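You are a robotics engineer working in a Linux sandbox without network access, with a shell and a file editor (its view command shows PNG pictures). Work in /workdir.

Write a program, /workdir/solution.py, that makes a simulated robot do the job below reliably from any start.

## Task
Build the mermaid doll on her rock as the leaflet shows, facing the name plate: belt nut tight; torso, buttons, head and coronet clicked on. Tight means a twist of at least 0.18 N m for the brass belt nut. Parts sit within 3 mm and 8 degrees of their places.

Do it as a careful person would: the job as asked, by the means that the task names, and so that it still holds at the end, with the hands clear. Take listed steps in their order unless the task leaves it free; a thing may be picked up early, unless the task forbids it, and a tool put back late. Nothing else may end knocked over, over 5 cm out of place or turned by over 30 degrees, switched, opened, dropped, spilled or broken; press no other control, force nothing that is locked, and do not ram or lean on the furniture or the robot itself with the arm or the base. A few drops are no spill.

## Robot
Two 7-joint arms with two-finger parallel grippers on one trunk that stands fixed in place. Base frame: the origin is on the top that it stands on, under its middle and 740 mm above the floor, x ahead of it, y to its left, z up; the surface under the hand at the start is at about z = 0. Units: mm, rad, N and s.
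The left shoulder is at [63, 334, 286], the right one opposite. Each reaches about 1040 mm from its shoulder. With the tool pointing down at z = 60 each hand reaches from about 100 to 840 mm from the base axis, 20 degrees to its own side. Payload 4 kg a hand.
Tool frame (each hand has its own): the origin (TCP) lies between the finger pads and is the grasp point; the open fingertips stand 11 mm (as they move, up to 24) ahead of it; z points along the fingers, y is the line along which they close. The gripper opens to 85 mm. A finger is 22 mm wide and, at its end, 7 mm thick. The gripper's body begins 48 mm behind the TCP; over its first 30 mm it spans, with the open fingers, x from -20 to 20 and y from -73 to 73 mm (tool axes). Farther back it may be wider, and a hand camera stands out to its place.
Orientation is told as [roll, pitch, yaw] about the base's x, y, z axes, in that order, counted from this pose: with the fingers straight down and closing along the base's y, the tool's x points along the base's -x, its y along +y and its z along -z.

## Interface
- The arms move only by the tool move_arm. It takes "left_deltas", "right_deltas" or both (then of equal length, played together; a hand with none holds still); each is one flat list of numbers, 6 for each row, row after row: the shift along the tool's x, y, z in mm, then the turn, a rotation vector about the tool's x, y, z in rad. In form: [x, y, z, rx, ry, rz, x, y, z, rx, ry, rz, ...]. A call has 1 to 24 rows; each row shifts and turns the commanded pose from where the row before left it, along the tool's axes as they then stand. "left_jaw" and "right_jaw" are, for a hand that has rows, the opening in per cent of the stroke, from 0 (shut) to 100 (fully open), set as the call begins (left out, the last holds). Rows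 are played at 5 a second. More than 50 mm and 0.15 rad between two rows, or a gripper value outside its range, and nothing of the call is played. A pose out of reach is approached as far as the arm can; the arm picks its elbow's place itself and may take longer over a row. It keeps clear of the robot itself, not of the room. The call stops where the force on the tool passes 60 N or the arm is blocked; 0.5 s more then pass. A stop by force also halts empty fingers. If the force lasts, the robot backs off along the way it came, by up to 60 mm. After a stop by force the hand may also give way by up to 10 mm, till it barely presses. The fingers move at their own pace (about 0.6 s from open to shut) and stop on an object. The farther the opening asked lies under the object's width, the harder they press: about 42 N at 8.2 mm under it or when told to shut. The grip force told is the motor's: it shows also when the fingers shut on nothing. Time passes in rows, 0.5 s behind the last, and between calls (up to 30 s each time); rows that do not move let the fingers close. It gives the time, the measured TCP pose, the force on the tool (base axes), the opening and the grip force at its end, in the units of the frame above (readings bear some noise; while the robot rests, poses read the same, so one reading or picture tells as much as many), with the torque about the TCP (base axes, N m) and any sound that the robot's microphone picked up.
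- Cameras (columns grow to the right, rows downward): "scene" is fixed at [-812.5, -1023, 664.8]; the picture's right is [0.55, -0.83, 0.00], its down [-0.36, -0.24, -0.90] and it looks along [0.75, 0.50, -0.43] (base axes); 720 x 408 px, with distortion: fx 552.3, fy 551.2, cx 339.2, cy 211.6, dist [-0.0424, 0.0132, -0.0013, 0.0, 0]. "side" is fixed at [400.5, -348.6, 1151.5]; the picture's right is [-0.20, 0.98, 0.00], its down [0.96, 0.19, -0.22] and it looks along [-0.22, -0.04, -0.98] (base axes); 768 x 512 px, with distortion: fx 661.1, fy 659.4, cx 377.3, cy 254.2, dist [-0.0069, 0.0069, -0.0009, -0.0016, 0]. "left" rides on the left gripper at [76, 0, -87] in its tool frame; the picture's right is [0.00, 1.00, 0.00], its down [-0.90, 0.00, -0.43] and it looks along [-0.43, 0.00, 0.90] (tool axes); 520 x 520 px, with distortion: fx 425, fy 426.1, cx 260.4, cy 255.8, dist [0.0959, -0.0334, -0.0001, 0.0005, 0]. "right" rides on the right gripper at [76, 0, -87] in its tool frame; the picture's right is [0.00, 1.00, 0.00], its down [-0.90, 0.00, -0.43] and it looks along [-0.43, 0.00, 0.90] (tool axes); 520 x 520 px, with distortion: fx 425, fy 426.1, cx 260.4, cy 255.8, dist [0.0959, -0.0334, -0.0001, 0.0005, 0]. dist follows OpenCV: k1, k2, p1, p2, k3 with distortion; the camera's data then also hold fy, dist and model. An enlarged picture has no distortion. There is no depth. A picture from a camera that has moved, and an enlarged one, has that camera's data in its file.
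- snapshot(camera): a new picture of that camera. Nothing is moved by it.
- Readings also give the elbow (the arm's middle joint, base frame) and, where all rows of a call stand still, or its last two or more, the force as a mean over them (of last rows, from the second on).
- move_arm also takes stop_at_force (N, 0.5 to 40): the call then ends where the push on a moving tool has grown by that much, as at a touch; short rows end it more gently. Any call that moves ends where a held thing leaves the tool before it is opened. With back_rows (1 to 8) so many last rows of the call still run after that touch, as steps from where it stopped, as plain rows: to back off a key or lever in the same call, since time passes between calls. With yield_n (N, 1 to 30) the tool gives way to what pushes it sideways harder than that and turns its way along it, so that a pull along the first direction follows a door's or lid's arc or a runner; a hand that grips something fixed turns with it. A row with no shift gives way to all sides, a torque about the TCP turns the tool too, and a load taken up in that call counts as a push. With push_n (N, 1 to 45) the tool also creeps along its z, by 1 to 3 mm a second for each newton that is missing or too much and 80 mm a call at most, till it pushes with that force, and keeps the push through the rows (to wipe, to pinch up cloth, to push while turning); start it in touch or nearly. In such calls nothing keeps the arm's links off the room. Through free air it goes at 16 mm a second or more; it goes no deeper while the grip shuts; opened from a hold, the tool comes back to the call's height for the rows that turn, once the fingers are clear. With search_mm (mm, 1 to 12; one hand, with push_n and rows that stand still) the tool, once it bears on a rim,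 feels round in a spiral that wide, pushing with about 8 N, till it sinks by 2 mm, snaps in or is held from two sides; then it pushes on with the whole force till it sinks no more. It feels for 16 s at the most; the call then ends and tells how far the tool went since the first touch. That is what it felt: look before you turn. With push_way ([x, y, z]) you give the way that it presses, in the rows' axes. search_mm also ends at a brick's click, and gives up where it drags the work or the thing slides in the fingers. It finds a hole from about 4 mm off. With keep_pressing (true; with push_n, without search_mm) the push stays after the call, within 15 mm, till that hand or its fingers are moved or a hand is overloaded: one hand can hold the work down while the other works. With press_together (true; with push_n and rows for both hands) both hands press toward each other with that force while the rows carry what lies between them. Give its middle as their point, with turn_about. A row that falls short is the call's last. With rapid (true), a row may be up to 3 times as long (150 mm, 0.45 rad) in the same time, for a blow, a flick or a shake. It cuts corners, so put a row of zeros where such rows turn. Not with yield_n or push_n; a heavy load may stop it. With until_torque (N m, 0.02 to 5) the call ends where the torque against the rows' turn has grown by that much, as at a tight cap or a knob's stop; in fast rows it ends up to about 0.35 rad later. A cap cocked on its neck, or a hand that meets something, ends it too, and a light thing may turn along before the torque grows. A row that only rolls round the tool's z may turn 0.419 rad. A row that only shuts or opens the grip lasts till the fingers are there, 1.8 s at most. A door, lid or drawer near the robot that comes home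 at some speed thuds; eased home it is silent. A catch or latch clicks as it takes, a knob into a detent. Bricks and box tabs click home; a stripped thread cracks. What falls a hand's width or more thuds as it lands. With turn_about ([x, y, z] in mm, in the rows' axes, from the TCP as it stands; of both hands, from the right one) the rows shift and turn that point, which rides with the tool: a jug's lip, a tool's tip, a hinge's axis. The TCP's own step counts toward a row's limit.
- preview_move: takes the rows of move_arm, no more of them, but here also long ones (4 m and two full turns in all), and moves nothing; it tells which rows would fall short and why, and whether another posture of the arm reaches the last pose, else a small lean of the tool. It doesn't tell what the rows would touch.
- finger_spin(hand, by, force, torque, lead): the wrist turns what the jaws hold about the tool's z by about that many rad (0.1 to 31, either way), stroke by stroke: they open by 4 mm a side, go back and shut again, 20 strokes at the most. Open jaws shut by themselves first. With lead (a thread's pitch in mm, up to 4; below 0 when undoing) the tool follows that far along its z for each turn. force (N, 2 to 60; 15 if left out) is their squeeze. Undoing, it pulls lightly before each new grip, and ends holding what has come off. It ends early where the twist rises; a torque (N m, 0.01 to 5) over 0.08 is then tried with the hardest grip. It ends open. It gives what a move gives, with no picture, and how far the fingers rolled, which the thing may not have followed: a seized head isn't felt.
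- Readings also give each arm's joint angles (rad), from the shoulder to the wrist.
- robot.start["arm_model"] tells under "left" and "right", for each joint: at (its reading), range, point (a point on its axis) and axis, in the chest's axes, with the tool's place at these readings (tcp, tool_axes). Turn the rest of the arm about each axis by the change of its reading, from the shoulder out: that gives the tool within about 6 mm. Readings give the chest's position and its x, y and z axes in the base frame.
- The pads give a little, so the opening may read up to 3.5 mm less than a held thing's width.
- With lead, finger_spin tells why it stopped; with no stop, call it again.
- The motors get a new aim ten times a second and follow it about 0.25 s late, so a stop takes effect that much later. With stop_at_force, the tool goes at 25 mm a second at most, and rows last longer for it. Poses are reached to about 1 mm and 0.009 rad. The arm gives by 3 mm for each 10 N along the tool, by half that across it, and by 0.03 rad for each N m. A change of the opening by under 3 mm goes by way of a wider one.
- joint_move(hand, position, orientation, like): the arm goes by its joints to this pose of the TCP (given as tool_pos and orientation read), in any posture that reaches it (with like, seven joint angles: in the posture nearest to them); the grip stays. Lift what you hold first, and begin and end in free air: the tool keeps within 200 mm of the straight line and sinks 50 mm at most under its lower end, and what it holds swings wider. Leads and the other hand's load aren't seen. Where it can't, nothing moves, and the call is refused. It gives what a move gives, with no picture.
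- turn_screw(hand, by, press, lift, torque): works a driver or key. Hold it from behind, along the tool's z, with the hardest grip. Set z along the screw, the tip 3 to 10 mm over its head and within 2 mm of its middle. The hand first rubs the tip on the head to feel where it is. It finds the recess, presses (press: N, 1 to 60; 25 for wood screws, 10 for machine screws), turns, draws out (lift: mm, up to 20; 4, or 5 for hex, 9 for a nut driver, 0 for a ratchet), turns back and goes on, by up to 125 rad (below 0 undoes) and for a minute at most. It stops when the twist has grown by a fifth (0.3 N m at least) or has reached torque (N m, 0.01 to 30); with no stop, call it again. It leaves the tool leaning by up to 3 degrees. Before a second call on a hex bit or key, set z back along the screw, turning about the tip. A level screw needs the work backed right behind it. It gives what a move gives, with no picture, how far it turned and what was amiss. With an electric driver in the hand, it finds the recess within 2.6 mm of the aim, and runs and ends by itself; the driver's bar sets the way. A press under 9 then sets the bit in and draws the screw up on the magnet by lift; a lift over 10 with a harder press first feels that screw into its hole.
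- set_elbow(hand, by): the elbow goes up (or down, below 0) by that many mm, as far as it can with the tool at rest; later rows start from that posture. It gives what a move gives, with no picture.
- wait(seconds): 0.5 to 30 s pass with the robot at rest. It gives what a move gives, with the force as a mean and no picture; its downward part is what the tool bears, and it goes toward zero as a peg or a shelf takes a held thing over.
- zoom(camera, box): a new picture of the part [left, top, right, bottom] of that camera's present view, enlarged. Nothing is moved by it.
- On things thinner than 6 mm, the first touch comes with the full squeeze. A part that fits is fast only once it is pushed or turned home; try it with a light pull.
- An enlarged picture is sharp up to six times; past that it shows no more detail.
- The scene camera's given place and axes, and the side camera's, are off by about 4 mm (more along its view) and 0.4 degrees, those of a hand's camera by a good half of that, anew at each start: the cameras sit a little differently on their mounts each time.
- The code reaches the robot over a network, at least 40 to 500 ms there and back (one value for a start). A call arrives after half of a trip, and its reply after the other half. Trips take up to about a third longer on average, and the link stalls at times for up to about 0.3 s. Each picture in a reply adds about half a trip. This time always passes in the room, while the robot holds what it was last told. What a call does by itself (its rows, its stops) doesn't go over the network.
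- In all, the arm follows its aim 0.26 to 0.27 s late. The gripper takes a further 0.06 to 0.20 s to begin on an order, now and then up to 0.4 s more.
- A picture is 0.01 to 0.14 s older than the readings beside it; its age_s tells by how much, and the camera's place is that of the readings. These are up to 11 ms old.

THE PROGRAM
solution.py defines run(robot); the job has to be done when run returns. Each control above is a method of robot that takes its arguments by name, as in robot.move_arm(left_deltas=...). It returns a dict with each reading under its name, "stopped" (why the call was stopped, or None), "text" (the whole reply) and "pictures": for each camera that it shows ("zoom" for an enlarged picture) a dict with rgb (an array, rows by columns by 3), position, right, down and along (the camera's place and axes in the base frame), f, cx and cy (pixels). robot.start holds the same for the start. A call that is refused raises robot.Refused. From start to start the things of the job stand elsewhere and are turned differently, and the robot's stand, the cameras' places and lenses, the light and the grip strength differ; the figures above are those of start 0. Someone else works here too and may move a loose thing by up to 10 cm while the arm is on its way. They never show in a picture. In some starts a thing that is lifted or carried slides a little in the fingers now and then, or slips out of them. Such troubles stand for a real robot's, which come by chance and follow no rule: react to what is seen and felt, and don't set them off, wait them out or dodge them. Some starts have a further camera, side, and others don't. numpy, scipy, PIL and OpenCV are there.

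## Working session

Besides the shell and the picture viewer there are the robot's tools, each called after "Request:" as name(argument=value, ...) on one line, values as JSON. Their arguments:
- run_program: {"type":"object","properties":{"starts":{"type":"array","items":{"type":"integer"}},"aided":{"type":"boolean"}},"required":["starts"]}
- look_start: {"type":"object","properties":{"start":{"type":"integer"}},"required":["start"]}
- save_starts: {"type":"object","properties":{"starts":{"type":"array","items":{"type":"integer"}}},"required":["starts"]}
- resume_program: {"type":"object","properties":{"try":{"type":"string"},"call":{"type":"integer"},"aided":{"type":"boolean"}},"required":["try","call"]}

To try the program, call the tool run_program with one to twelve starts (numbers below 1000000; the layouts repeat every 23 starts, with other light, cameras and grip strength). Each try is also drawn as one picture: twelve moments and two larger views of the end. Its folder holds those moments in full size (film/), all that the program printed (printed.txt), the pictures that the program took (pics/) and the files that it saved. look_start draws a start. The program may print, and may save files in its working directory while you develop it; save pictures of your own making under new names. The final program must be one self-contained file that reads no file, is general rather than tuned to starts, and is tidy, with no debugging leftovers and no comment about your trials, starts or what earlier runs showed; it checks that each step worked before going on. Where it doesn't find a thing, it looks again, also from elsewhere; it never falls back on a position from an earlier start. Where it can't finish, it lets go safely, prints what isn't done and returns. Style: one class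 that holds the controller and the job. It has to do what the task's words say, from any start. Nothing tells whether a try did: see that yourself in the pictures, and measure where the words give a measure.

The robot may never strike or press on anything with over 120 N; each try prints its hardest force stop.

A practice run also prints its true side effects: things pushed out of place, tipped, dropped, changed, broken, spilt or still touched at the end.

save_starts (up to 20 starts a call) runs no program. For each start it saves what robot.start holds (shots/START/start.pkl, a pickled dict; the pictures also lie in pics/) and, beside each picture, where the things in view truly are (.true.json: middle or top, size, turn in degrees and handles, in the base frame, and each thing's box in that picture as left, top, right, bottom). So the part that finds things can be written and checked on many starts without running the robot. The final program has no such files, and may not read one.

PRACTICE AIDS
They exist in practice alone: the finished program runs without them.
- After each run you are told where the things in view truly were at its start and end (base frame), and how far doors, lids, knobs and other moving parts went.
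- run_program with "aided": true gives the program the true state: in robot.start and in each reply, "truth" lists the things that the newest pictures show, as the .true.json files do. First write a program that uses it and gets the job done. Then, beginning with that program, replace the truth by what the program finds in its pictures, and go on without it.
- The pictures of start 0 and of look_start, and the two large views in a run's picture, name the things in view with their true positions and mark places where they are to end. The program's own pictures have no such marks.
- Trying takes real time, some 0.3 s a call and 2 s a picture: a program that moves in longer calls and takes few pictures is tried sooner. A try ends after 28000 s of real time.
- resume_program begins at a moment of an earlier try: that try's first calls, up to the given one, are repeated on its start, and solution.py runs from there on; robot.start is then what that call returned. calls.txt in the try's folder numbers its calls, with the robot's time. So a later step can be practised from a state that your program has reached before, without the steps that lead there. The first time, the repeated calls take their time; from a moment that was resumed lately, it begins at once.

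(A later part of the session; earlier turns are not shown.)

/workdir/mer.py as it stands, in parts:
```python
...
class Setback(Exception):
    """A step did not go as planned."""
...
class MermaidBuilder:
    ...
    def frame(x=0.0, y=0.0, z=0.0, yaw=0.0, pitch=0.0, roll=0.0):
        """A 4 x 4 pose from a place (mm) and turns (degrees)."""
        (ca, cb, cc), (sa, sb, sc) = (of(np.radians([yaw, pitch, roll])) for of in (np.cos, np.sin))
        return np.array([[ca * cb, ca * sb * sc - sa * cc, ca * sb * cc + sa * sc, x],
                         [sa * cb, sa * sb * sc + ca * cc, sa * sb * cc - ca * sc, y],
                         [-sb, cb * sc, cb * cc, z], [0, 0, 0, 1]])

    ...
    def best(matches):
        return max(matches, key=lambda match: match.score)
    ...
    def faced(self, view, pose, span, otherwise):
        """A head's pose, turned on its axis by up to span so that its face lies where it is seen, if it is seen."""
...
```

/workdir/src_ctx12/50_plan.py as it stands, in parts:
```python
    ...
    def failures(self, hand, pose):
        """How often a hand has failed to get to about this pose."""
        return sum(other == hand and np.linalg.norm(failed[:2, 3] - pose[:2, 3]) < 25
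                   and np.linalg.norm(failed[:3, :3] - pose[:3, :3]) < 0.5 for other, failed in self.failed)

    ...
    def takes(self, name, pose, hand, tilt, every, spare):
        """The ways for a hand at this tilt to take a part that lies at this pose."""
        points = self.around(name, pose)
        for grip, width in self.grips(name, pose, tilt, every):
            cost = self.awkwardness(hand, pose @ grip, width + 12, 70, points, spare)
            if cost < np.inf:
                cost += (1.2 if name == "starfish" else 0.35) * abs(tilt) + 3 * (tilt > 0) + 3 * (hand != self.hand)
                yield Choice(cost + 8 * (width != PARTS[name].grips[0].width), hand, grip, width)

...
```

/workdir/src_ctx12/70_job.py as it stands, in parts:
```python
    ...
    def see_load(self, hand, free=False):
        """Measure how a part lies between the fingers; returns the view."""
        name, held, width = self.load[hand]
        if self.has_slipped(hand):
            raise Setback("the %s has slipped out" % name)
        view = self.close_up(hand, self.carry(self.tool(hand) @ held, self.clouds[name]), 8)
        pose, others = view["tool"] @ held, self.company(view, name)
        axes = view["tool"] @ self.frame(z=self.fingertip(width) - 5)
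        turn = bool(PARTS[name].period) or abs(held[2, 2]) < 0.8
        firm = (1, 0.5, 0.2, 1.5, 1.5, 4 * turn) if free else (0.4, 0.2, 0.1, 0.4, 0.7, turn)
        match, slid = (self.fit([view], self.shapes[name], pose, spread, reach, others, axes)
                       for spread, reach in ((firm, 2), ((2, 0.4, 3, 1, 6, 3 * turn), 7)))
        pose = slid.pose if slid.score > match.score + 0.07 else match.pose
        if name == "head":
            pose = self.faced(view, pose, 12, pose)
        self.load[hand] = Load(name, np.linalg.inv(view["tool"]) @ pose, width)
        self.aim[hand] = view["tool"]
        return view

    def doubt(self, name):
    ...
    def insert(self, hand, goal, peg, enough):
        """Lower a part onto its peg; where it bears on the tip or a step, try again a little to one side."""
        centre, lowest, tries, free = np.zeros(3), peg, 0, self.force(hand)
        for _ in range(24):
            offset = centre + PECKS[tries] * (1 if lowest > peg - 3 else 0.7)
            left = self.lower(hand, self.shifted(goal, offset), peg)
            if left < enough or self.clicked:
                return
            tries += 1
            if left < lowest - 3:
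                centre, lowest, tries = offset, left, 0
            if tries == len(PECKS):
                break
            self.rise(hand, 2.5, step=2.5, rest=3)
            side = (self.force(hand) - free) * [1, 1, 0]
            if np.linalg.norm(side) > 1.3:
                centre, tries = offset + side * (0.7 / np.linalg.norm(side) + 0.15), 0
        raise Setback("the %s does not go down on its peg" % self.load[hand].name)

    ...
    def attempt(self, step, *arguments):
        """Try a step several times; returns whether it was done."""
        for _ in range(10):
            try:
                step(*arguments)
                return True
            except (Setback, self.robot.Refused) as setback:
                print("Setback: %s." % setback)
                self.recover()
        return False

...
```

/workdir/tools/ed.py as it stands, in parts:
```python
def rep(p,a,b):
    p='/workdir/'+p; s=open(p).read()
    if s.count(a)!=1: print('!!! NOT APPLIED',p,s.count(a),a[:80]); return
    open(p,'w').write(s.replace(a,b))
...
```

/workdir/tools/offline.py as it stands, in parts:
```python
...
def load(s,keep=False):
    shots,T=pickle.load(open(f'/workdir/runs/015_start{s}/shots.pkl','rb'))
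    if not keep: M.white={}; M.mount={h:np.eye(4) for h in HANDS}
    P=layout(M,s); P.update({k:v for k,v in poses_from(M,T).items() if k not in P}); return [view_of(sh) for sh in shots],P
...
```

View /tmp/g.png

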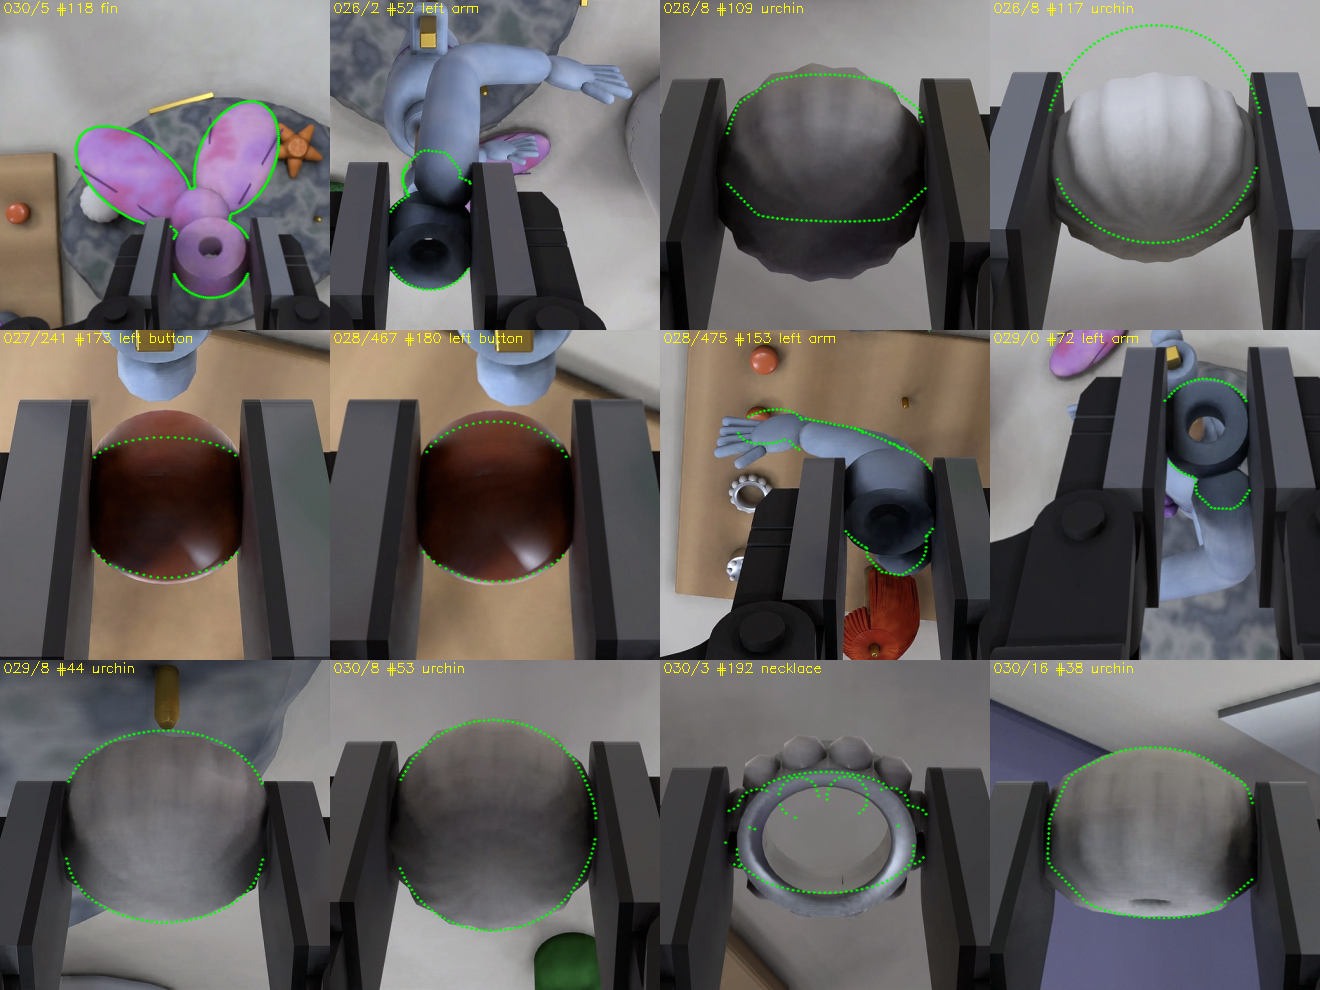

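```bash
cd /workdir/tools; python3 - <<'E'
from ed import rep
# B
rep('src/70_job.py','''        match, slid = (self.fit([view], self.shapes[name], pose, spread, reach, others, axes)
                       for spread, reach in ((firm, 2), ((2, 0.4, 3, 1, 6, 3 * turn), 7)))
        pose = slid.pose if slid.score > match.score + 0.07 else match.pose
        if name == "head":
            pose = self.faced(view, pose, 12, pose)
        self.load[hand] = Load(name, np.linalg.inv(view["tool"]) @ pose, width)
        self.aim[hand] = view["tool"]
        return view
''','''        match = self.fit([view], self.shapes[name], pose, firm, 2, others, axes)
        swings = (0,) if free or match.score > 1.2 * SEEN else (0, -20, 20, -45, 45)
        slid, *swung = (self.fit([view], self.shapes[name], axes @ self.frame(pitch=swing) @ np.linalg.inv(axes) @ pose,
                                 (2, 0.4, 3, 1, 6, 3 * turn), 7, others, axes) for swing in swings)
        match = slid if slid.score > match.score + 0.07 else match
        swung = [other for other in swung if other.score > match.score + 0.2]
        pose = self.best([match] + swung).pose
        if name == "head":
            pose = self.faced(view, pose, 12, pose)
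        self.load[hand] = Load(name, np.linalg.inv(view["tool"]) @ pose, width)
        self.aim[hand] = view["tool"]
        if swung:
            raise Setback("the %s has swung round in the fingers" % name)
        return view
''')
# C
rep('src/70_job.py','''            if tries == len(PECKS):
                break''','''            if tries == len(PECKS) or np.linalg.norm(centre) > 6:
                break''')
# E
rep('src/50_plan.py','''            if cost < np.inf:
                cost += (1.2 if''','''            if cost < np.inf and self.failures(hand, pose @ grip) < 3:
                cost += (1.2 if''')
rep('src/70_job.py','''        for _ in range(10):
            try:
                step''','''        for _ in range(15):
            try:
                step''')
E
cd ..; grep -n "Setback" runs/030_start*/log.txt | sed 's/.*Setback: //' | sort | uniq -c | sort -rn | head -40; grep -h -B3 "finds no way there" runs/030_start*/log.txt | cut -c1-260 | head -40
```

```text
     53 dropped on purpose.
     17 there is no free way for the left hand.
     14 the left arm finds no way there.
      4 the right arm finds no way there.
      3 a move was stopped: stopped in row 21 (right hand): the force on the tool changed by as much as was asked; the commanded pose now lies on the row's line, as far along as the tool got.
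      2 there is no free way for the right hand.
      2 the left arm can't be fitted with this grip.
      2 the fingers did not shut on the wig.
      2 the fin does not go down on its peg.
      2 a move was stopped: stopped in row 6 (right hand): the held thing left the tool; the commanded pose is now the measured one.
      1 there is no free grip on the right button.
      1 there is no free grip on the necklace.
      1 there is no free grip on the left button.
      1 there is no free grip on the fin.
      1 the teal tail section is not where it was.
      1 the teal tail section can't be fitted with this grip.
      1 the rock is not where it was.
      1 the left hand fell short.
      1 the left button can't be fitted with this grip.
      1 the left arm has moved.
      1 the fingers met something on their way to the wig.
      1 the fingers did not shut on the starfish.
      1 a move was stopped: stopped in row 4 (left hand): the held thing left the tool; the commanded pose is now the measured one.
      1 a move was stopped: stopped in row 16 (left hand): the force on the tool changed by as much as was asked; the commanded pose now lies on the row's line, as far along as the tool got.
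      1 a move was stopped: stopped in row 13 (left hand): the force on the tool changed by as much as was asked; the commanded pose now lies on the row's line, as far along as the tool got.
      1 a move was stopped: stopped in row 12 (left hand): the force on the tool changed by as much as was asked; the commanded pose now lies on the row's line, as far along as the tool got.
      1 a move was stopped: stopped (left hand): the held thing left the tool; the commanded pose is now the measured one.
[426 954s]  load #127 0.70/0.72 [-0.1 -0.2 -0.4 -0.3  0.8 -0.6] w 49.4 to seat 
[428 960s]  SET_DOWN teal tail section
[429 960s]  load #128 0.66/0.69 [ 0.  -0.  -0.1 -0.   0.2  0.1] w 49.4 to seat [ 33.6 126.4  17.2]
[430 963s] Setback: the right arm finds no way there.
[430 963s] == teal tail section real 1016 cpu 55
[430 963s]  SET_DOWN teal tail section
[431 963s]  load #129 0.68/0.70 [ 0.   0.  -0.1 -0.   0.2  0.1] w 48.8 to seat [ 33.1 127.1 203.5]
[432 966s] Setback: the right arm finds no way there.
--
[416 961s]  load #174 0.50/0.49 [ 0.8  0.2  0.6 -1.7  3.   2. ] w 10.3 to seat 
[418 967s]  SET_DOWN left arm
[419 967s]  load #175 0.41/0.44 [ 0.2  0.1  0.  -0.1  0.1 -0.6] w 10.0 to seat [-124.7 -211.5  -87.5]
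[420 971s] Setback: the right arm finds no way there.
--
[427 979s] == left arm real 1321 cpu 270
[427 979s]  SET_DOWN left arm
[428 979s]  load #180 0.46/0.49 [ 0.2  0.1  0.1 -0.1  0.3 -0.3] w 10.0 to seat [ -2.9   7.1 136.9]
[429 985s] Setback: the right arm finds no way there.
--
[121 268s]  jaws 41: w 40.9 grip 0 dz -0.3 [0.4 0.  0.9]
[122 272s]  set [  -9.8 -178.9    0. ] lean 0 True
[122 272s]  grasp torso left cost 18 tilt -6 w 30 lean 0
[123 274s] Setback: the left arm finds no way there.
--
[135 296s]  SLIDE torso False
[135 296s]  grasp torso left cost 48 tilt -6 w 30 lean 0
[136 299s]  jaws 42: w 41.9 grip 0 dz -29.4 [-0.2  0.5 -0.1]
[136 299s] Setback: the left arm finds no way there.
--
[138 301s]  SLIDE torso False
[138 301s]  grasp torso left cost 63 tilt -6 w 30 lean 0
[139 303s]  jaws 42: w 41.8 grip 0 dz -60.0 [-0.3 -1.1  0.5]
[139 303s] Setback: the left arm finds no way there.
--
[141 305s]  SLIDE torso False
[141 305s]  grasp torso left cost 78 tilt -6 w 30 lean 0
[142 308s]  jaws 42: w 42.1 grip 0 dz -60.0 [-0.4  0.   0.8]
[142 308s] Setback: the left arm finds no way there.
--
[144 310s]  SLIDE torso False
```

```bash
cd /workdir; grep -c "finds no way there" runs/030_start*/log.txt runs/028*/log.txt runs/027*/log.txt | grep -v ":0"; grep -c "no free way" runs/030_start*/log.txt runs/028*/log.txt | grep -v ":0"; for r in $(grep -l "finds no way there" runs/030_start*/log.txt); do d=$(dirname $r); echo == $d; grep -i -E "joint_move" $d/calls.txt | grep -i -E "refus" | cut -c1-420 | head -4; done; head -3 runs/030_start5/calls.txt | cut -c1-300; ls runs/030_start5
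```

```text
runs/030_start10/log.txt:2
runs/030_start20/log.txt:2
runs/030_start21/log.txt:8
runs/030_start3/log.txt:6
runs/027_start239/log.txt:14
runs/030_start20/log.txt:2
runs/030_start7/log.txt:9
runs/030_start8/log.txt:8
== runs/030_start10
== runs/030_start20
== runs/030_start21
== runs/030_start3
1 2.5 s move_arm
2 10.2 s joint_move
3 17.1 s joint_move
__pycache__
calls.txt
film
film.png
log.txt
mer_used.py
pics
printed.txt
solution.py
state_blue_tail_section_644.pkl
state_fin_315.pkl
state_fin_336.pkl
state_fin_454.pkl
state_fin_533.pkl
state_purple_tail_section_577.pkl
state_purple_tail_section_591.pkl
state_starfish_216.pkl
state_starfish_238.pkl
state_starfish_277.pkl
state_starfish_632.pkl
state_urchin_312.pkl
state_urchin_50.pkl
state_urchin_635.pkl
state_urchin_638.pkl
state_urchin_69.pkl
v
```

```bash
cd /workdir; grep -h -i -E "refus|can't|cannot" runs/030_start{21,3,10,20}/log.txt runs/030_start{21,3,10,20}/printed.txt | cut -c1-300 | sort | uniq -c | head; grep -n -B8 -m1 "finds no way there" runs/030_start3/log.txt | cut -c1-160;  grep -n -B4 "no free way" runs/030_start7/log.txt | cut -c1-160 | head -14; grep -n -B4 "no free way" runs/030_start8/log.txt | cut -c1-160 | head -14; ls runs/030_start{21,3,10,20,7,8}/state* | sed 's/runs.030_start//' | tr '\n' ' '
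```

```text
      1 [432 1015s] Setback: the left button can't be fitted with this grip.
      1 [436 1006s] Setback: the left arm can't be fitted with this grip.
      1 [439 989s] Setback: the teal tail section can't be fitted with this grip.
      1 [485 1114s] Setback: the left arm can't be fitted with this grip.
110-[194 414s]  grasp wig left cost 29 tilt -15 w 51 lean 105
111-[196 420s]  jaws 63: w 63.4 grip 0 dz 1.7 [-0.1 -0.3  0.1]
112-[199 430s]  examine #76 l wig 0.58 [ 111.8 -126.8   29.9] 87 d [-1.8  0.6  1.5 -5.3 -1.1  1.1]
113-[201 434s]  examine #77 l wig 0.50 [ 110.8 -127.2   30. ] 86 d [-0.4  1.   0.1 -1.6 -2.1 -1.2]
114-[203 437s]  jaws -34: w 50.3 grip 28 dz 0.0 [ 0.6 -0.4  0.4]
115-[204 437s]  load #78 0.46/0.49 [ 0.4 -1.6 -0.1 -0.4 -0.1  0.8] w 50.3 to seat 
116-[206 443s]  SET_DOWN wig
117-[207 443s]  load #79 0.48/0.50 [ 0.1 -0.2 -0.  -0.  -0.1  0.2] w 50.3 to seat [-169.1 -227.1 -139.4]
118:[208 446s] Setback: the left arm finds no way there.
293-[529 1023s]  LYING #172-172 green tail section none [86.5 83.3 83.2 81.5 76.8 79.3] cpu 1 [([680.0, 466.0, 26.0], -45.0, [54.0, 54.0, 24.0])]
294-[536 1036s]  LYING #173-176 green tail section [681.1 465.9  25.9] lean 77 [82.1 57.9 82.4 82.7 58.8 32.9] cpu 3 [([680.0, 466.0, 26.0], -45.0, [54.0, 54.0,
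295-[536 1036s]  SLIDE green tail section False
296-[536 1036s]  grasp green tail section left cost 231 tilt -52 w 54 lean 77
297:[536 1036s] Setback: there is no free way for the left hand.
298-[537 1038s]  jaws 94: w 85.0 grip 0 dz 0.3 [ 0.3 -0.2  0.2]
299-[537 1038s] == green tail section real 1221 cpu 106
300-[537 1038s]  SLIDE green tail section False
301-[537 1038s]  grasp green tail section left cost 246 tilt -52 w 54 lean 77
302:[537 1038s] Setback: there is no free way for the left hand.
303-[538 1039s]  jaws 94: w 85.0 grip 0 dz 0.0 [-0.4 -0.3  0.3]
304-[538 1039s] == green tail section real 1222 cpu 107
305-[538 1039s]  SLIDE green tail section False
306-[538 1039s]  grasp green tail section left cost 261 tilt -52 w 54 lean 77
129-[274 580s]  jaws 85: w 85.0 grip 0 dz -3.3 [-0.3  0.4 -0.6]
130-[286 621s]  LYING #85-87 starfish [ 131.2 -344.3    7. ] lean 0 [81.9 84.9 70.3 80.1 84.8 85.2] cpu 3 [([128.0, -345.0, 7.0], -177.0, [39.0, 40.0, 14.0])]
131-[286 621s]  SLIDE starfish False
132-[286 621s]  grasp starfish left cost 245 tilt 30 w 40 lean 0
133:[289 632s] Setback: there is no free way for the left hand.
134-[290 633s]  jaws 94: w 85.0 grip 0 dz -0.2 [-0.4 -0.5 -0.1]
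135-[290 633s] == starfish real 666 cpu 38
136-[290 633s]  SLIDE starfish False
137-[290 633s]  grasp starfish left cost 257 tilt 30 w 40 lean 0
138:[290 633s] Setback: there is no free way for the left hand.
139-[291 635s]  jaws 94: w 85.0 grip 0 dz 0.0 [-0.8  0.  -0.2]
140-[291 635s] == starfish real 668 cpu 39
141-[291 635s]  SLIDE starfish False
142-[291 635s]  grasp starfish left cost 272 tilt 30 w 40 lean 0
10/state_blue_tail_section_344.pkl 10/state_blue_tail_section_361.pkl 10/state_coral_205.pkl 10/state_coral_222.pkl 10/state_coral_485.pkl 10/state_coral_569.pkl 10/state_fin_252.pkl 10/state_fin_482.pkl 10/state_fin_566.pkl 10/state_green_tail_section_491.pkl 10/state_green_tail_section_505.pkl 10/state_purple_tail_section_293.pkl 10/state_purple_tail_section_313.pkl 10/state_starfish_132.pkl 10/state_starfish_488.pkl 10/state_starfish_49.pkl 10/state_starfish_572.pkl 10/state_starfish_61.pkl 10/state_starfish_89.pkl 10/state_teal_tail_section_389.pkl 10/state_teal_tail_section_405.pkl 10/state_teal_tail_section_430.pkl 10/state_teal_tail_section_432.pkl 10/state_teal_tail_section_440.pkl 20/state_head_221.pkl 20/state_left_arm_359.pkl 20/state_left_arm_398.pkl 20/state_left_arm_420.pkl 20/state_left_arm_424.pkl 20/state_left_arm_427.pkl 20/state_left_arm_429.pkl 20/state_left_arm_437.pkl 20/state_left_arm_464.pkl 20/state_left_arm_471.pkl 20/state_left_arm_478.pkl 20/state_left_button_486.pkl 20/state_left_button_576.pkl 20/state_torso_62.pkl 20/state_torso_81.pkl 20/state_wig_244.pkl 20/state_wig_261.pkl 20/state_wig_306.pkl 21/state_torso_125.pkl 21/state_torso_135.pkl 21/state_torso_138.pkl 21/state_torso_141.pkl 21/state_torso_144.pkl 21/state_torso_147.pkl 21/state_torso_150.pkl 21/state_torso_153.pkl 21/state_torso_50.pkl 21/state_torso_66.pkl 3/state_head_96.pkl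 3/state_left_arm_216.pkl 3/state_left_arm_232.pkl 3/state_left_arm_263.pkl 3/state_left_button_306.pkl 3/state_left_button_322.pkl 3/state_left_button_411.pkl 3/state_left_button_418.pkl 3/state_left_button_425.pkl 3/state_left_button_433.pkl 3/state_necklace_447.pkl 3/state_necklace_464.pkl 3/state_necklace_568.pkl 3/state_torso_50.pkl 3/state_torso_66.pkl 3/state_wig_126.pkl 3/state_wig_140.pkl 3/state_wig_170.pkl 3/state_wig_186.pkl 3/state_wig_208.pkl 3/state_wig_209.pkl 3/state_wig_210.pkl 3/state_wig_211.pkl 3/state_wig_212.pkl 3/state_wig_213.pkl 7/state_blue_tail_section_397.pkl 7/state_blue_tail_section_411.pkl 7/state_coral_218.pkl 7/state_coral_234.pkl 7/state_coral_362.pkl 7/state_coral_604.pkl 7/state_fin_284.pkl 7/state_fin_311.pkl 7/state_fin_610.pkl 7/state_green_tail_section_507.pkl 7/state_green_tail_section_521.pkl 7/state_green_tail_section_537.pkl 7/state_green_tail_section_538.pkl 7/state_green_tail_section_539.pkl 7/state_green_tail_section_540.pkl 7/state_green_tail_section_541.pkl 7/state_green_tail_section_542.pkl 7/state_green_tail_section_543.pkl 7/state_green_tail_section_544.pkl 7/state_nut_545.pkl 7/state_nut_559.pkl 7/state_purple_tail_section_371.pkl 7/state_seaweed_102.pkl 7/state_seaweed_125.pkl 7/state_seaweed_281.pkl 7/state_seaweed_368.pkl 7/state_seaweed_613.pkl 7/state_teal_tail_section_455.pkl 7/state_teal_tail_section_469.pkl 7/state_urchin_278.pkl 7/state_urchin_365.pkl 7/state_urchin_50.pkl 7/state_urchin_607.pkl 7/state_urchin_69.pkl 8/state_coral_402.pkl 8/state_coral_424.pkl 8/state_fin_473.pkl 8/state_fin_509.pkl 8/state_fin_628.pkl 8/state_seaweed_297.pkl 8/state_seaweed_335.pkl 8/state_starfish_184.pkl 8/state_starfish_204.pkl 8/state_starfish_272.pkl 8/state_starfish_290.pkl 8/state_starfish_291.pkl 8/state_starfish_292.pkl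 8/state_starfish_293.pkl 8/state_starfish_294.pkl 8/state_starfish_295.pkl 8/state_starfish_296.pkl 8/state_urchin_399.pkl 8/state_urchin_59.pkl 8/state_urchin_81.pkl 
```

```bash
cd /workdir; cat tools/sim.py | head -150; cat tools/exp3.py
```

```text
"""Kinematic stand-in for the robot with perfect sight: tests the planning of falls. usage: sim.py SEED0 SEED1 [part words]"""
import os; os.environ['OMP_NUM_THREADS']=os.environ['OPENBLAS_NUM_THREADS']='1'
import sys; sys.path.insert(0,'/workdir'); sys.path.insert(0,'/workdir/tools')
from layouts import *
import mer,time,traceback
np.set_printoptions(precision=0,suppress=True,linewidth=200)
G=MermaidBuilder(Fake); HULL={}
def com(name):
    per=0 if name=='head' else PARTS[name].period; return G.clouds[name].mean(0)*[bool(per),bool(per),1]
WIG_UPS=np.array([[-.22,-.975,.02],[.22,-.975,.02],[.62,.785,0],[-.62,.785,0],[0,.72,.69]]); WIG_UPS/=np.linalg.norm(WIG_UPS,axis=1)[:,None]
def settle(name,P):
    if name=='wig':
        u=P[:3,:3]@WIG_UPS[(WIG_UPS@P[2,:3]).argmax()]; R=Rotation.align_vectors([UP],[u])[0].as_matrix()@P[:3,:3]; Q=np.eye(4); Q[:3,:3]=R
        Q[:2,3]=(G.carry(P,com(name))-R@com(name))[:2]; Q[2,3]=-(G.clouds[name]@R[2]).min(); return Q
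    if name not in HULL:
        pts=np.vstack([p['points'] for p in G.shapes[name] if p['colour'] not in FACE]); HULL[name]=pts[ConvexHull(pts).vertices]-com(name)
    H=HULL[name]; R=P[:3,:3].copy(); c=G.carry(P,com(name))
    for step in (4,1,0.25):
        D=np.array([Rotation.from_rotvec(np.radians(step)*G.frame(yaw=h)[:3,0]).as_matrix() for h in range(0,360,15)])
        for _ in range(200):
            h=-((D@R)[:,2]@H.T).min(1)
            if h.min()>=-(H@R[2]).min()-1e-4*step: break
            R=D[h.argmin()]@R
    Q=np.eye(4); Q[:3,:3]=R; Q[:3,3]=np.r_[c[:2],-(H@R[2]).min()]-R@com(name)
    return G.frame(*Q[:2,3],0,G.yaw_of(Q)) if G.lean_of(Q)<3 and name not in HANGING else Q
class Robot:
    class Refused(Exception): pass
    def __init__(s,true):
        s.true=true; s.held=None; s.target=None; s.open=dict.fromkeys(HANDS,85.); s.flags=[]; s.q={}; s.cmd={}; s.skip=set(); s.t=0
        for h in HANDS:
            side=1 if h=='left' else -1
            s.cmd[h]=G.frame(*SHOULDER[h][:2],430,side*105)@G.frame(270,yaw=180)@POINTING_DOWN; s.q[h]=G.posture(h,s.cmd[h])
        s.start=s.read()
    def read(s):
        r=dict(stopped=None,time=s.t,text='')
        for h in HANDS:
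            r.update({h+'_tool_pos':s.cmd[h][:3,3],h+'_orientation':Rotation.from_matrix((s.cmd[h]@POINTING_DOWN)[:3,:3]).as_euler('xyz'),h+'_opening':s.open[h],h+'_wrist_force':[0,0,0],h+'_joint angles':s.q[h]})
        return r
    def flag(s,t,v=0):
        who=[f.name for f in traceback.extract_stack(limit=9) if f.name in dir(MermaidBuilder) and f.name not in('call','move','rise','check','jaws')][-2:]
        k=t+'@'+'>'.join(who)
        if not any(f.startswith(k) for f in s.flags): s.flags.append(k+':%.0f'%v)
    def check(s,h,T):
        for n,P in s.true.items():
            if s.held and n==s.held[1] or np.linalg.norm(P[:2,3]-T[:2,3])>480: continue
            pts=G.carry(P,G.clouds[n]); g=G.hand_gap(T,s.open[h],pts)
            if g<-2.5 and n not in s.skip: s.flag('HIT '+n,g)
            if s.held and s.held[0]==h:
                L=G.carry(T@s.held[2],G.clouds[s.held[1]])
                if np.linalg.norm(L.mean(0)-s.m.seat(s.held[1])[:3,3]+0,axis=0)>0 and np.linalg.norm((T@s.held[2]-s.m.seat(s.held[1]))[:2,3])>4 and np.linalg.norm((T@s.held[2]-s.origin)[:3,3])>6 and (pts.max(0)>L.min(0)).all() and (pts.min(0)<L.max(0)).all():
                    loc=G.carry(np.linalg.inv(P),L); d=min((loc@p['planes'][:,:3].T+p['planes'][:,3]).max(1).min() for p in G.shapes[n] if not(p['colour']=='post' and s.held[1] in HANGING))
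                    if d<-1.5: s.flag('LOADHIT '+n,d)
        C=G.hand_corners(T,s.open[h]); G.room=s.m.room
        if G.room_gap(C)<-2: s.flag('ROOM',G.room_gap(C))
        if C[:,2].min()<-2.5: s.flag('TABLE',C[:,2].min())
    def move_arm(s,**a):
        h='left' if 'left_deltas' in a else 'right'; rows=np.reshape(a[h+'_deltas'],(-1,6))
        assert 1<=len(rows)<=24 and np.linalg.norm(rows[:,:3],axis=1).max()<=50 and np.linalg.norm(rows[:,3:],axis=1).max()<=0.15
        if h+'_jaw' in a:
            o=a[h+'_jaw']*0.85
            if s.held and s.held[0]==h:
                if o>s.open[h]+2: s.release(); s.open[h]=o
            elif s.target and o<s.target[1] and np.linalg.norm(G.carry(s.true[s.target[0]],G.clouds[s.target[0]])-s.cmd[h][:3,3],axis=1).min()<45:
                n=s.target[0]; s.held=(h,n,np.linalg.inv(s.cmd[h])@s.true[n]); s.open[h]=s.target[1]; s.origin=s.true[n]
            else: s.open[h]=o
        gone=0
        for row in rows:
            k=max(1,int((np.linalg.norm(row[:3])+300*np.linalg.norm(row[3:]))/14))
            for i in range(k):
                gone+=np.linalg.norm(row[:3])/k+300*np.linalg.norm(row[3:])/k
                if gone>5: gone=0; s.check(h,s.cmd[h]@G.twist(row*(i+1)/k))
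            s.cmd[h]=s.cmd[h]@G.twist(row); q=G.posture(h,s.cmd[h]); s.t+=0.2
            if q is None: s.flag('UNREACH')
            else: s.q[h]=q
        s.check(h,s.cmd[h]); s.t+=1
        return s.read()
    def release(s):
        h,n,P=s.held; P=s.cmd[h]@P; s.held=None; seat=s.m.seat(n); s.skip={n}
        if np.linalg.norm((P-seat)[:2,3])<3 and G.lean_of(P)<3: s.true[n]=G.frame(*seat[:3,3],G.yaw_of(P))
        else: s.true[n]=settle(n,P)
    def joint_move(s,hand,position,orientation,like):
        a,b=s.cmd[hand][:3,3],np.array(position); far=0
        for q in np.linspace(s.q[hand],like,14):
            T=G.chain(hand,q)[1]; s.check(hand,T); u=np.clip((T[:3,3]-a)@(b-a)/((b-a)@(b-a)+1e-9),0,1); far=max(far,np.linalg.norm(T[:3,3]-a-u*(b-a)))
        if far>200: s.flag('wide',far)
        s.q[hand]=np.array(like); s.cmd[hand]=G.twist(np.r_[position,Rotation.from_euler('xyz',orientation).as_rotvec()])@POINTING_DOWN; s.t+=6
        return s.read()
    def finger_spin(s,**a): return dict(s.read(),stopped='twist')
class Sim(MermaidBuilder):
    def __init__(s,robot):
        s.robot=robot; s.__dict__.update({k:v for k,v in MermaidBuilder.__dict__.items() if 0}); sh,cl=MermaidBuilder.shape,MermaidBuilder.cloud
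        s.shape=lambda e:next((G.shapes[n] for n,x in SHAPES.items() if x is e),None) or sh(e); s.cloud=lambda p:next(G.clouds[n] for n in G.shapes if G.shapes[n] is p)
        s.toppling=lambda n:G.rest_leans[n]
        super().__init__(robot); robot.m=s; s.steps=[]; mer.print=lambda t:s.steps.append('!'+t[9:50])
    def snapshot(s,hand):
        C=s.aim[hand]@CAMERA; s.white[hand]=np.ones(3); s.steps.append('.')
        return s.make_view(hand,dict(rgb=np.ones((520,520,3),np.uint8),cx=260,cy=256,f=425,position=C[:3,3],right=C[:3,0],down=C[:3,1],along=C[:3,2]))
    def recognise(s,hand,view,name):
        P=s.robot.true[name]; pts=s.carry(P,s.clouds[name][::7]); px=s.project(view,pts)
        shown=((px>0)&(px<PICTURE)).all(1)&(s.first_hits(view,px,view['hand'])[1]<0)
        taken=s.first_hits(view,s.project(view,s.middle(name,P)[None]),s.company(view,'rock','tray'))[1][0]>=0
        if shown.mean()>0.8 and not taken:
            s.go_and_see(hand,s.middle(name,P),230,(15,0,28,-12),name); s.poses[name]=P; s.robot.skip=set(); s.steps.append('<%.0f>'%s.lean_of(P))
    def examine(s,hand,name,guess,doubt,turns): return Match(s.robot.true[name],0.8,None),dict(tool=s.aim[hand])
    def see_load(s,hand,free=False): return dict(tool=s.aim[hand])
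    def see_doll(s,*a): pass
    def see_peg(s,*a): pass
    def press(s,hand,name): s.fast.add(name)
    def inspect(s,name):
        s.go_and_see(s.hand,s.middle(name,s.seat(name)),190+0.6*PARTS[name].peg,(0,15,-12,-25)); s.poses[name]=s.robot.true[name]; s.robot.skip=set(); return 0,0
    def grasp(s,name,c,*a):
        s.robot.target=(name,c.width); s.steps.append('%s%s%.0f/%.0f'%('' if name==s.name else name[:4]+':',c.hand[0].upper(),np.degrees(np.arcsin(-(s.poses[name]@c.grip)[2,0]))+0.01,c.cost))
        s.robot.skip={name}
        try: super().grasp(name,c,*a)
        finally: s.robot.target=None
    def set_down(s,hand): n=s.load[hand].name; super().set_down(hand); s.steps.append('set'+(str((s.missing[n][2,:3]*100).round()) if n=='wig' else ''))
    def slide(s,name):
        r=super().slide(name); s.steps+=['slid']*r; return r
    def put(s,hand): super().put(hand); s.steps.append('put%.0f'%s.lean_of(s.aim[hand]@POINTING_DOWN))
    def tighten(s): s.robot.skip={'nut'}; super().tighten()
    def rake(s,name):
        s.robot.skip={name}; P=s.poses[name]; r=super().rake(name)
        if r:
            Q=settle(name,s.shifted(P,(s.missing[name]-P)[:3,3]*1.6)); s.robot.true[name]=s.shifted(Q,UP*s.level(s.middle(name,Q))); s.steps.append('RAKE')
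        return r
    def recover(s):
        s.lives-=1
        if s.lives<0: raise TimeoutError
        super().recover()
LAY={}
def case(seed,names=None,fall=True):
    rng=np.random.default_rng(seed); s=int(rng.integers(23)); order=list(PARTS); name=order[seed%20] if not names else names[seed%len(names)]
    if s not in LAY: LAY[s]=full_layout(G,s)
    R=Robot(None); M=Sim(R); M.poses=dict(LAY[s]); M.room=M.poses['rock']; M.name=name; M.lives=3
    if name not in M.poses: return
    for n in order[:order.index(name)]: M.poses[n]=M.seat(n); M.mounted.append(n); M.fitted.add(n); M.taken.add(n)
    a,b=M.poses[name][:3,3],M.seat(name)[:3,3]; M.hand='right' if M.room[1,3]<0 else 'left'; R.true=dict(M.poses); where=''
    if fall:
        M.taken.add(name); M.lose(name); pts=M.obstacles(); rolls=PARTS[name].period in (0,30,45) or name=='head'
        while True:
            u=rng.uniform(0,1.05); p=a+(b-a)*u; M.missing[name]=M.frame(*p[:2],200); Q=np.eye(4); Q[:3,:3]=Rotation.random(random_state=rng).as_matrix(); Q=settle(name,Q)
            way=rng.normal(size=2)*(25+u*(110 if rolls and M.is_tipped(Q) and M.lean_of(Q)<150 else 35)); n=int(np.linalg.norm(way))+1; last=None
            for q in np.linspace(p[:2],p[:2]+way,n+1):
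                P=M.shifted(Q,np.r_[q-M.carry(Q,com(name))[:2],0]); lev=M.level(np.r_[q,0]); P[2,3]+=lev
                if M.clearance(name,P,pts)>1.5: last=P; where={0:'table',8:'tray',28:'rock'}[lev]
                elif last is not None and lev>=M.level(M.middle(name,last)): break
            if last is not None:
                x,y,_=M.carry(np.linalg.inv(M.room),last[:3,3])
                if x<500 and y>-370: break
        R.true[name]=last; where+=' gap %.0f at %s'%(M.clearance(name,last,pts),M.carry(np.linalg.inv(M.room),last[:3,3])[:2])
"""Drop tests like the real slips: in the lift ('name!') or on the way ('name?')."""
from devrun import *
from exp2 import which,SHORT
class Exp3(Dev):
    plans={}; limit=1500; dropping=''; seed=0
    def build(s):
        k=which(s.robot); plan=s.plans[k].split(); s.log('PLAN',k,plan); s.rng=np.random.default_rng(k+s.seed)
        s.attempt(s.survey)
        for word in plan:
            name=SHORT[word.strip('!?')]; s.dropping=word[-1] if word[-1] in '!?' else ''
            if s.readings['time']>s.limit: print('no time for',word); break
            if not s.within(400,s.attempt,s.add,name): s.within(30,s.recover)
            while s.struck and name in s.fitted: s.within(200,s.attempt,s.add,s.struck.pop())
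            if s.load[s.hand]: s.within(100,s.attempt,s.set_down,s.hand)
            s.deadline=np.inf
            if s.load[s.hand]: s.jaws(s.hand,85); s.load[s.hand]=None
            if name not in s.fitted:
                print('FAILED',name); s.log('FAILED',name)
                if name in ('torso','head') and name not in s.mounted: break
        s.within(100,s.attempt,s.finish)
    def drop(s,hand,goal):
        s.dropping=''; s.log(' DROP',s.load[hand].name,'at',s.aim[hand][:3,3])
        s.move(hand,goal,step=np.linalg.norm((goal-s.aim[hand])[:3,3])/4+0.1,opening=s.opening(hand)+4); s.rise(hand,25); s.jaws(hand,0)
        raise Setback('dropped on purpose')
    def lift(s,name,choice):
        super().lift(name,choice)
        if s.dropping=='!':
            s.rise(choice.hand,-s.rng.uniform(5,35),step=8); s.drop(choice.hand,s.shifted(s.aim[choice.hand],UP*20))
    def put(s,hand):
        name=s.load[hand].name
        if s.dropping=='?':
            a,b=s.aim[hand],s.seat(name); way=(b-a)[:3,3]*[1,1,0]; points=s.obstacles(); w=s.load[hand].width
            for k in range(60):
                P=s.shifted(a,way*s.rng.uniform(0.05,0.55)+UP*(s.rng.uniform(150,310)-a[2,3])); Q=s.shifted(P,way/np.linalg.norm(way)*30)
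                if s.is_free(hand,[P,Q,s.shifted(Q,UP*25)],w,points,20): s.travel(hand,P); s.drop(hand,Q)
        super().put(hand)
```

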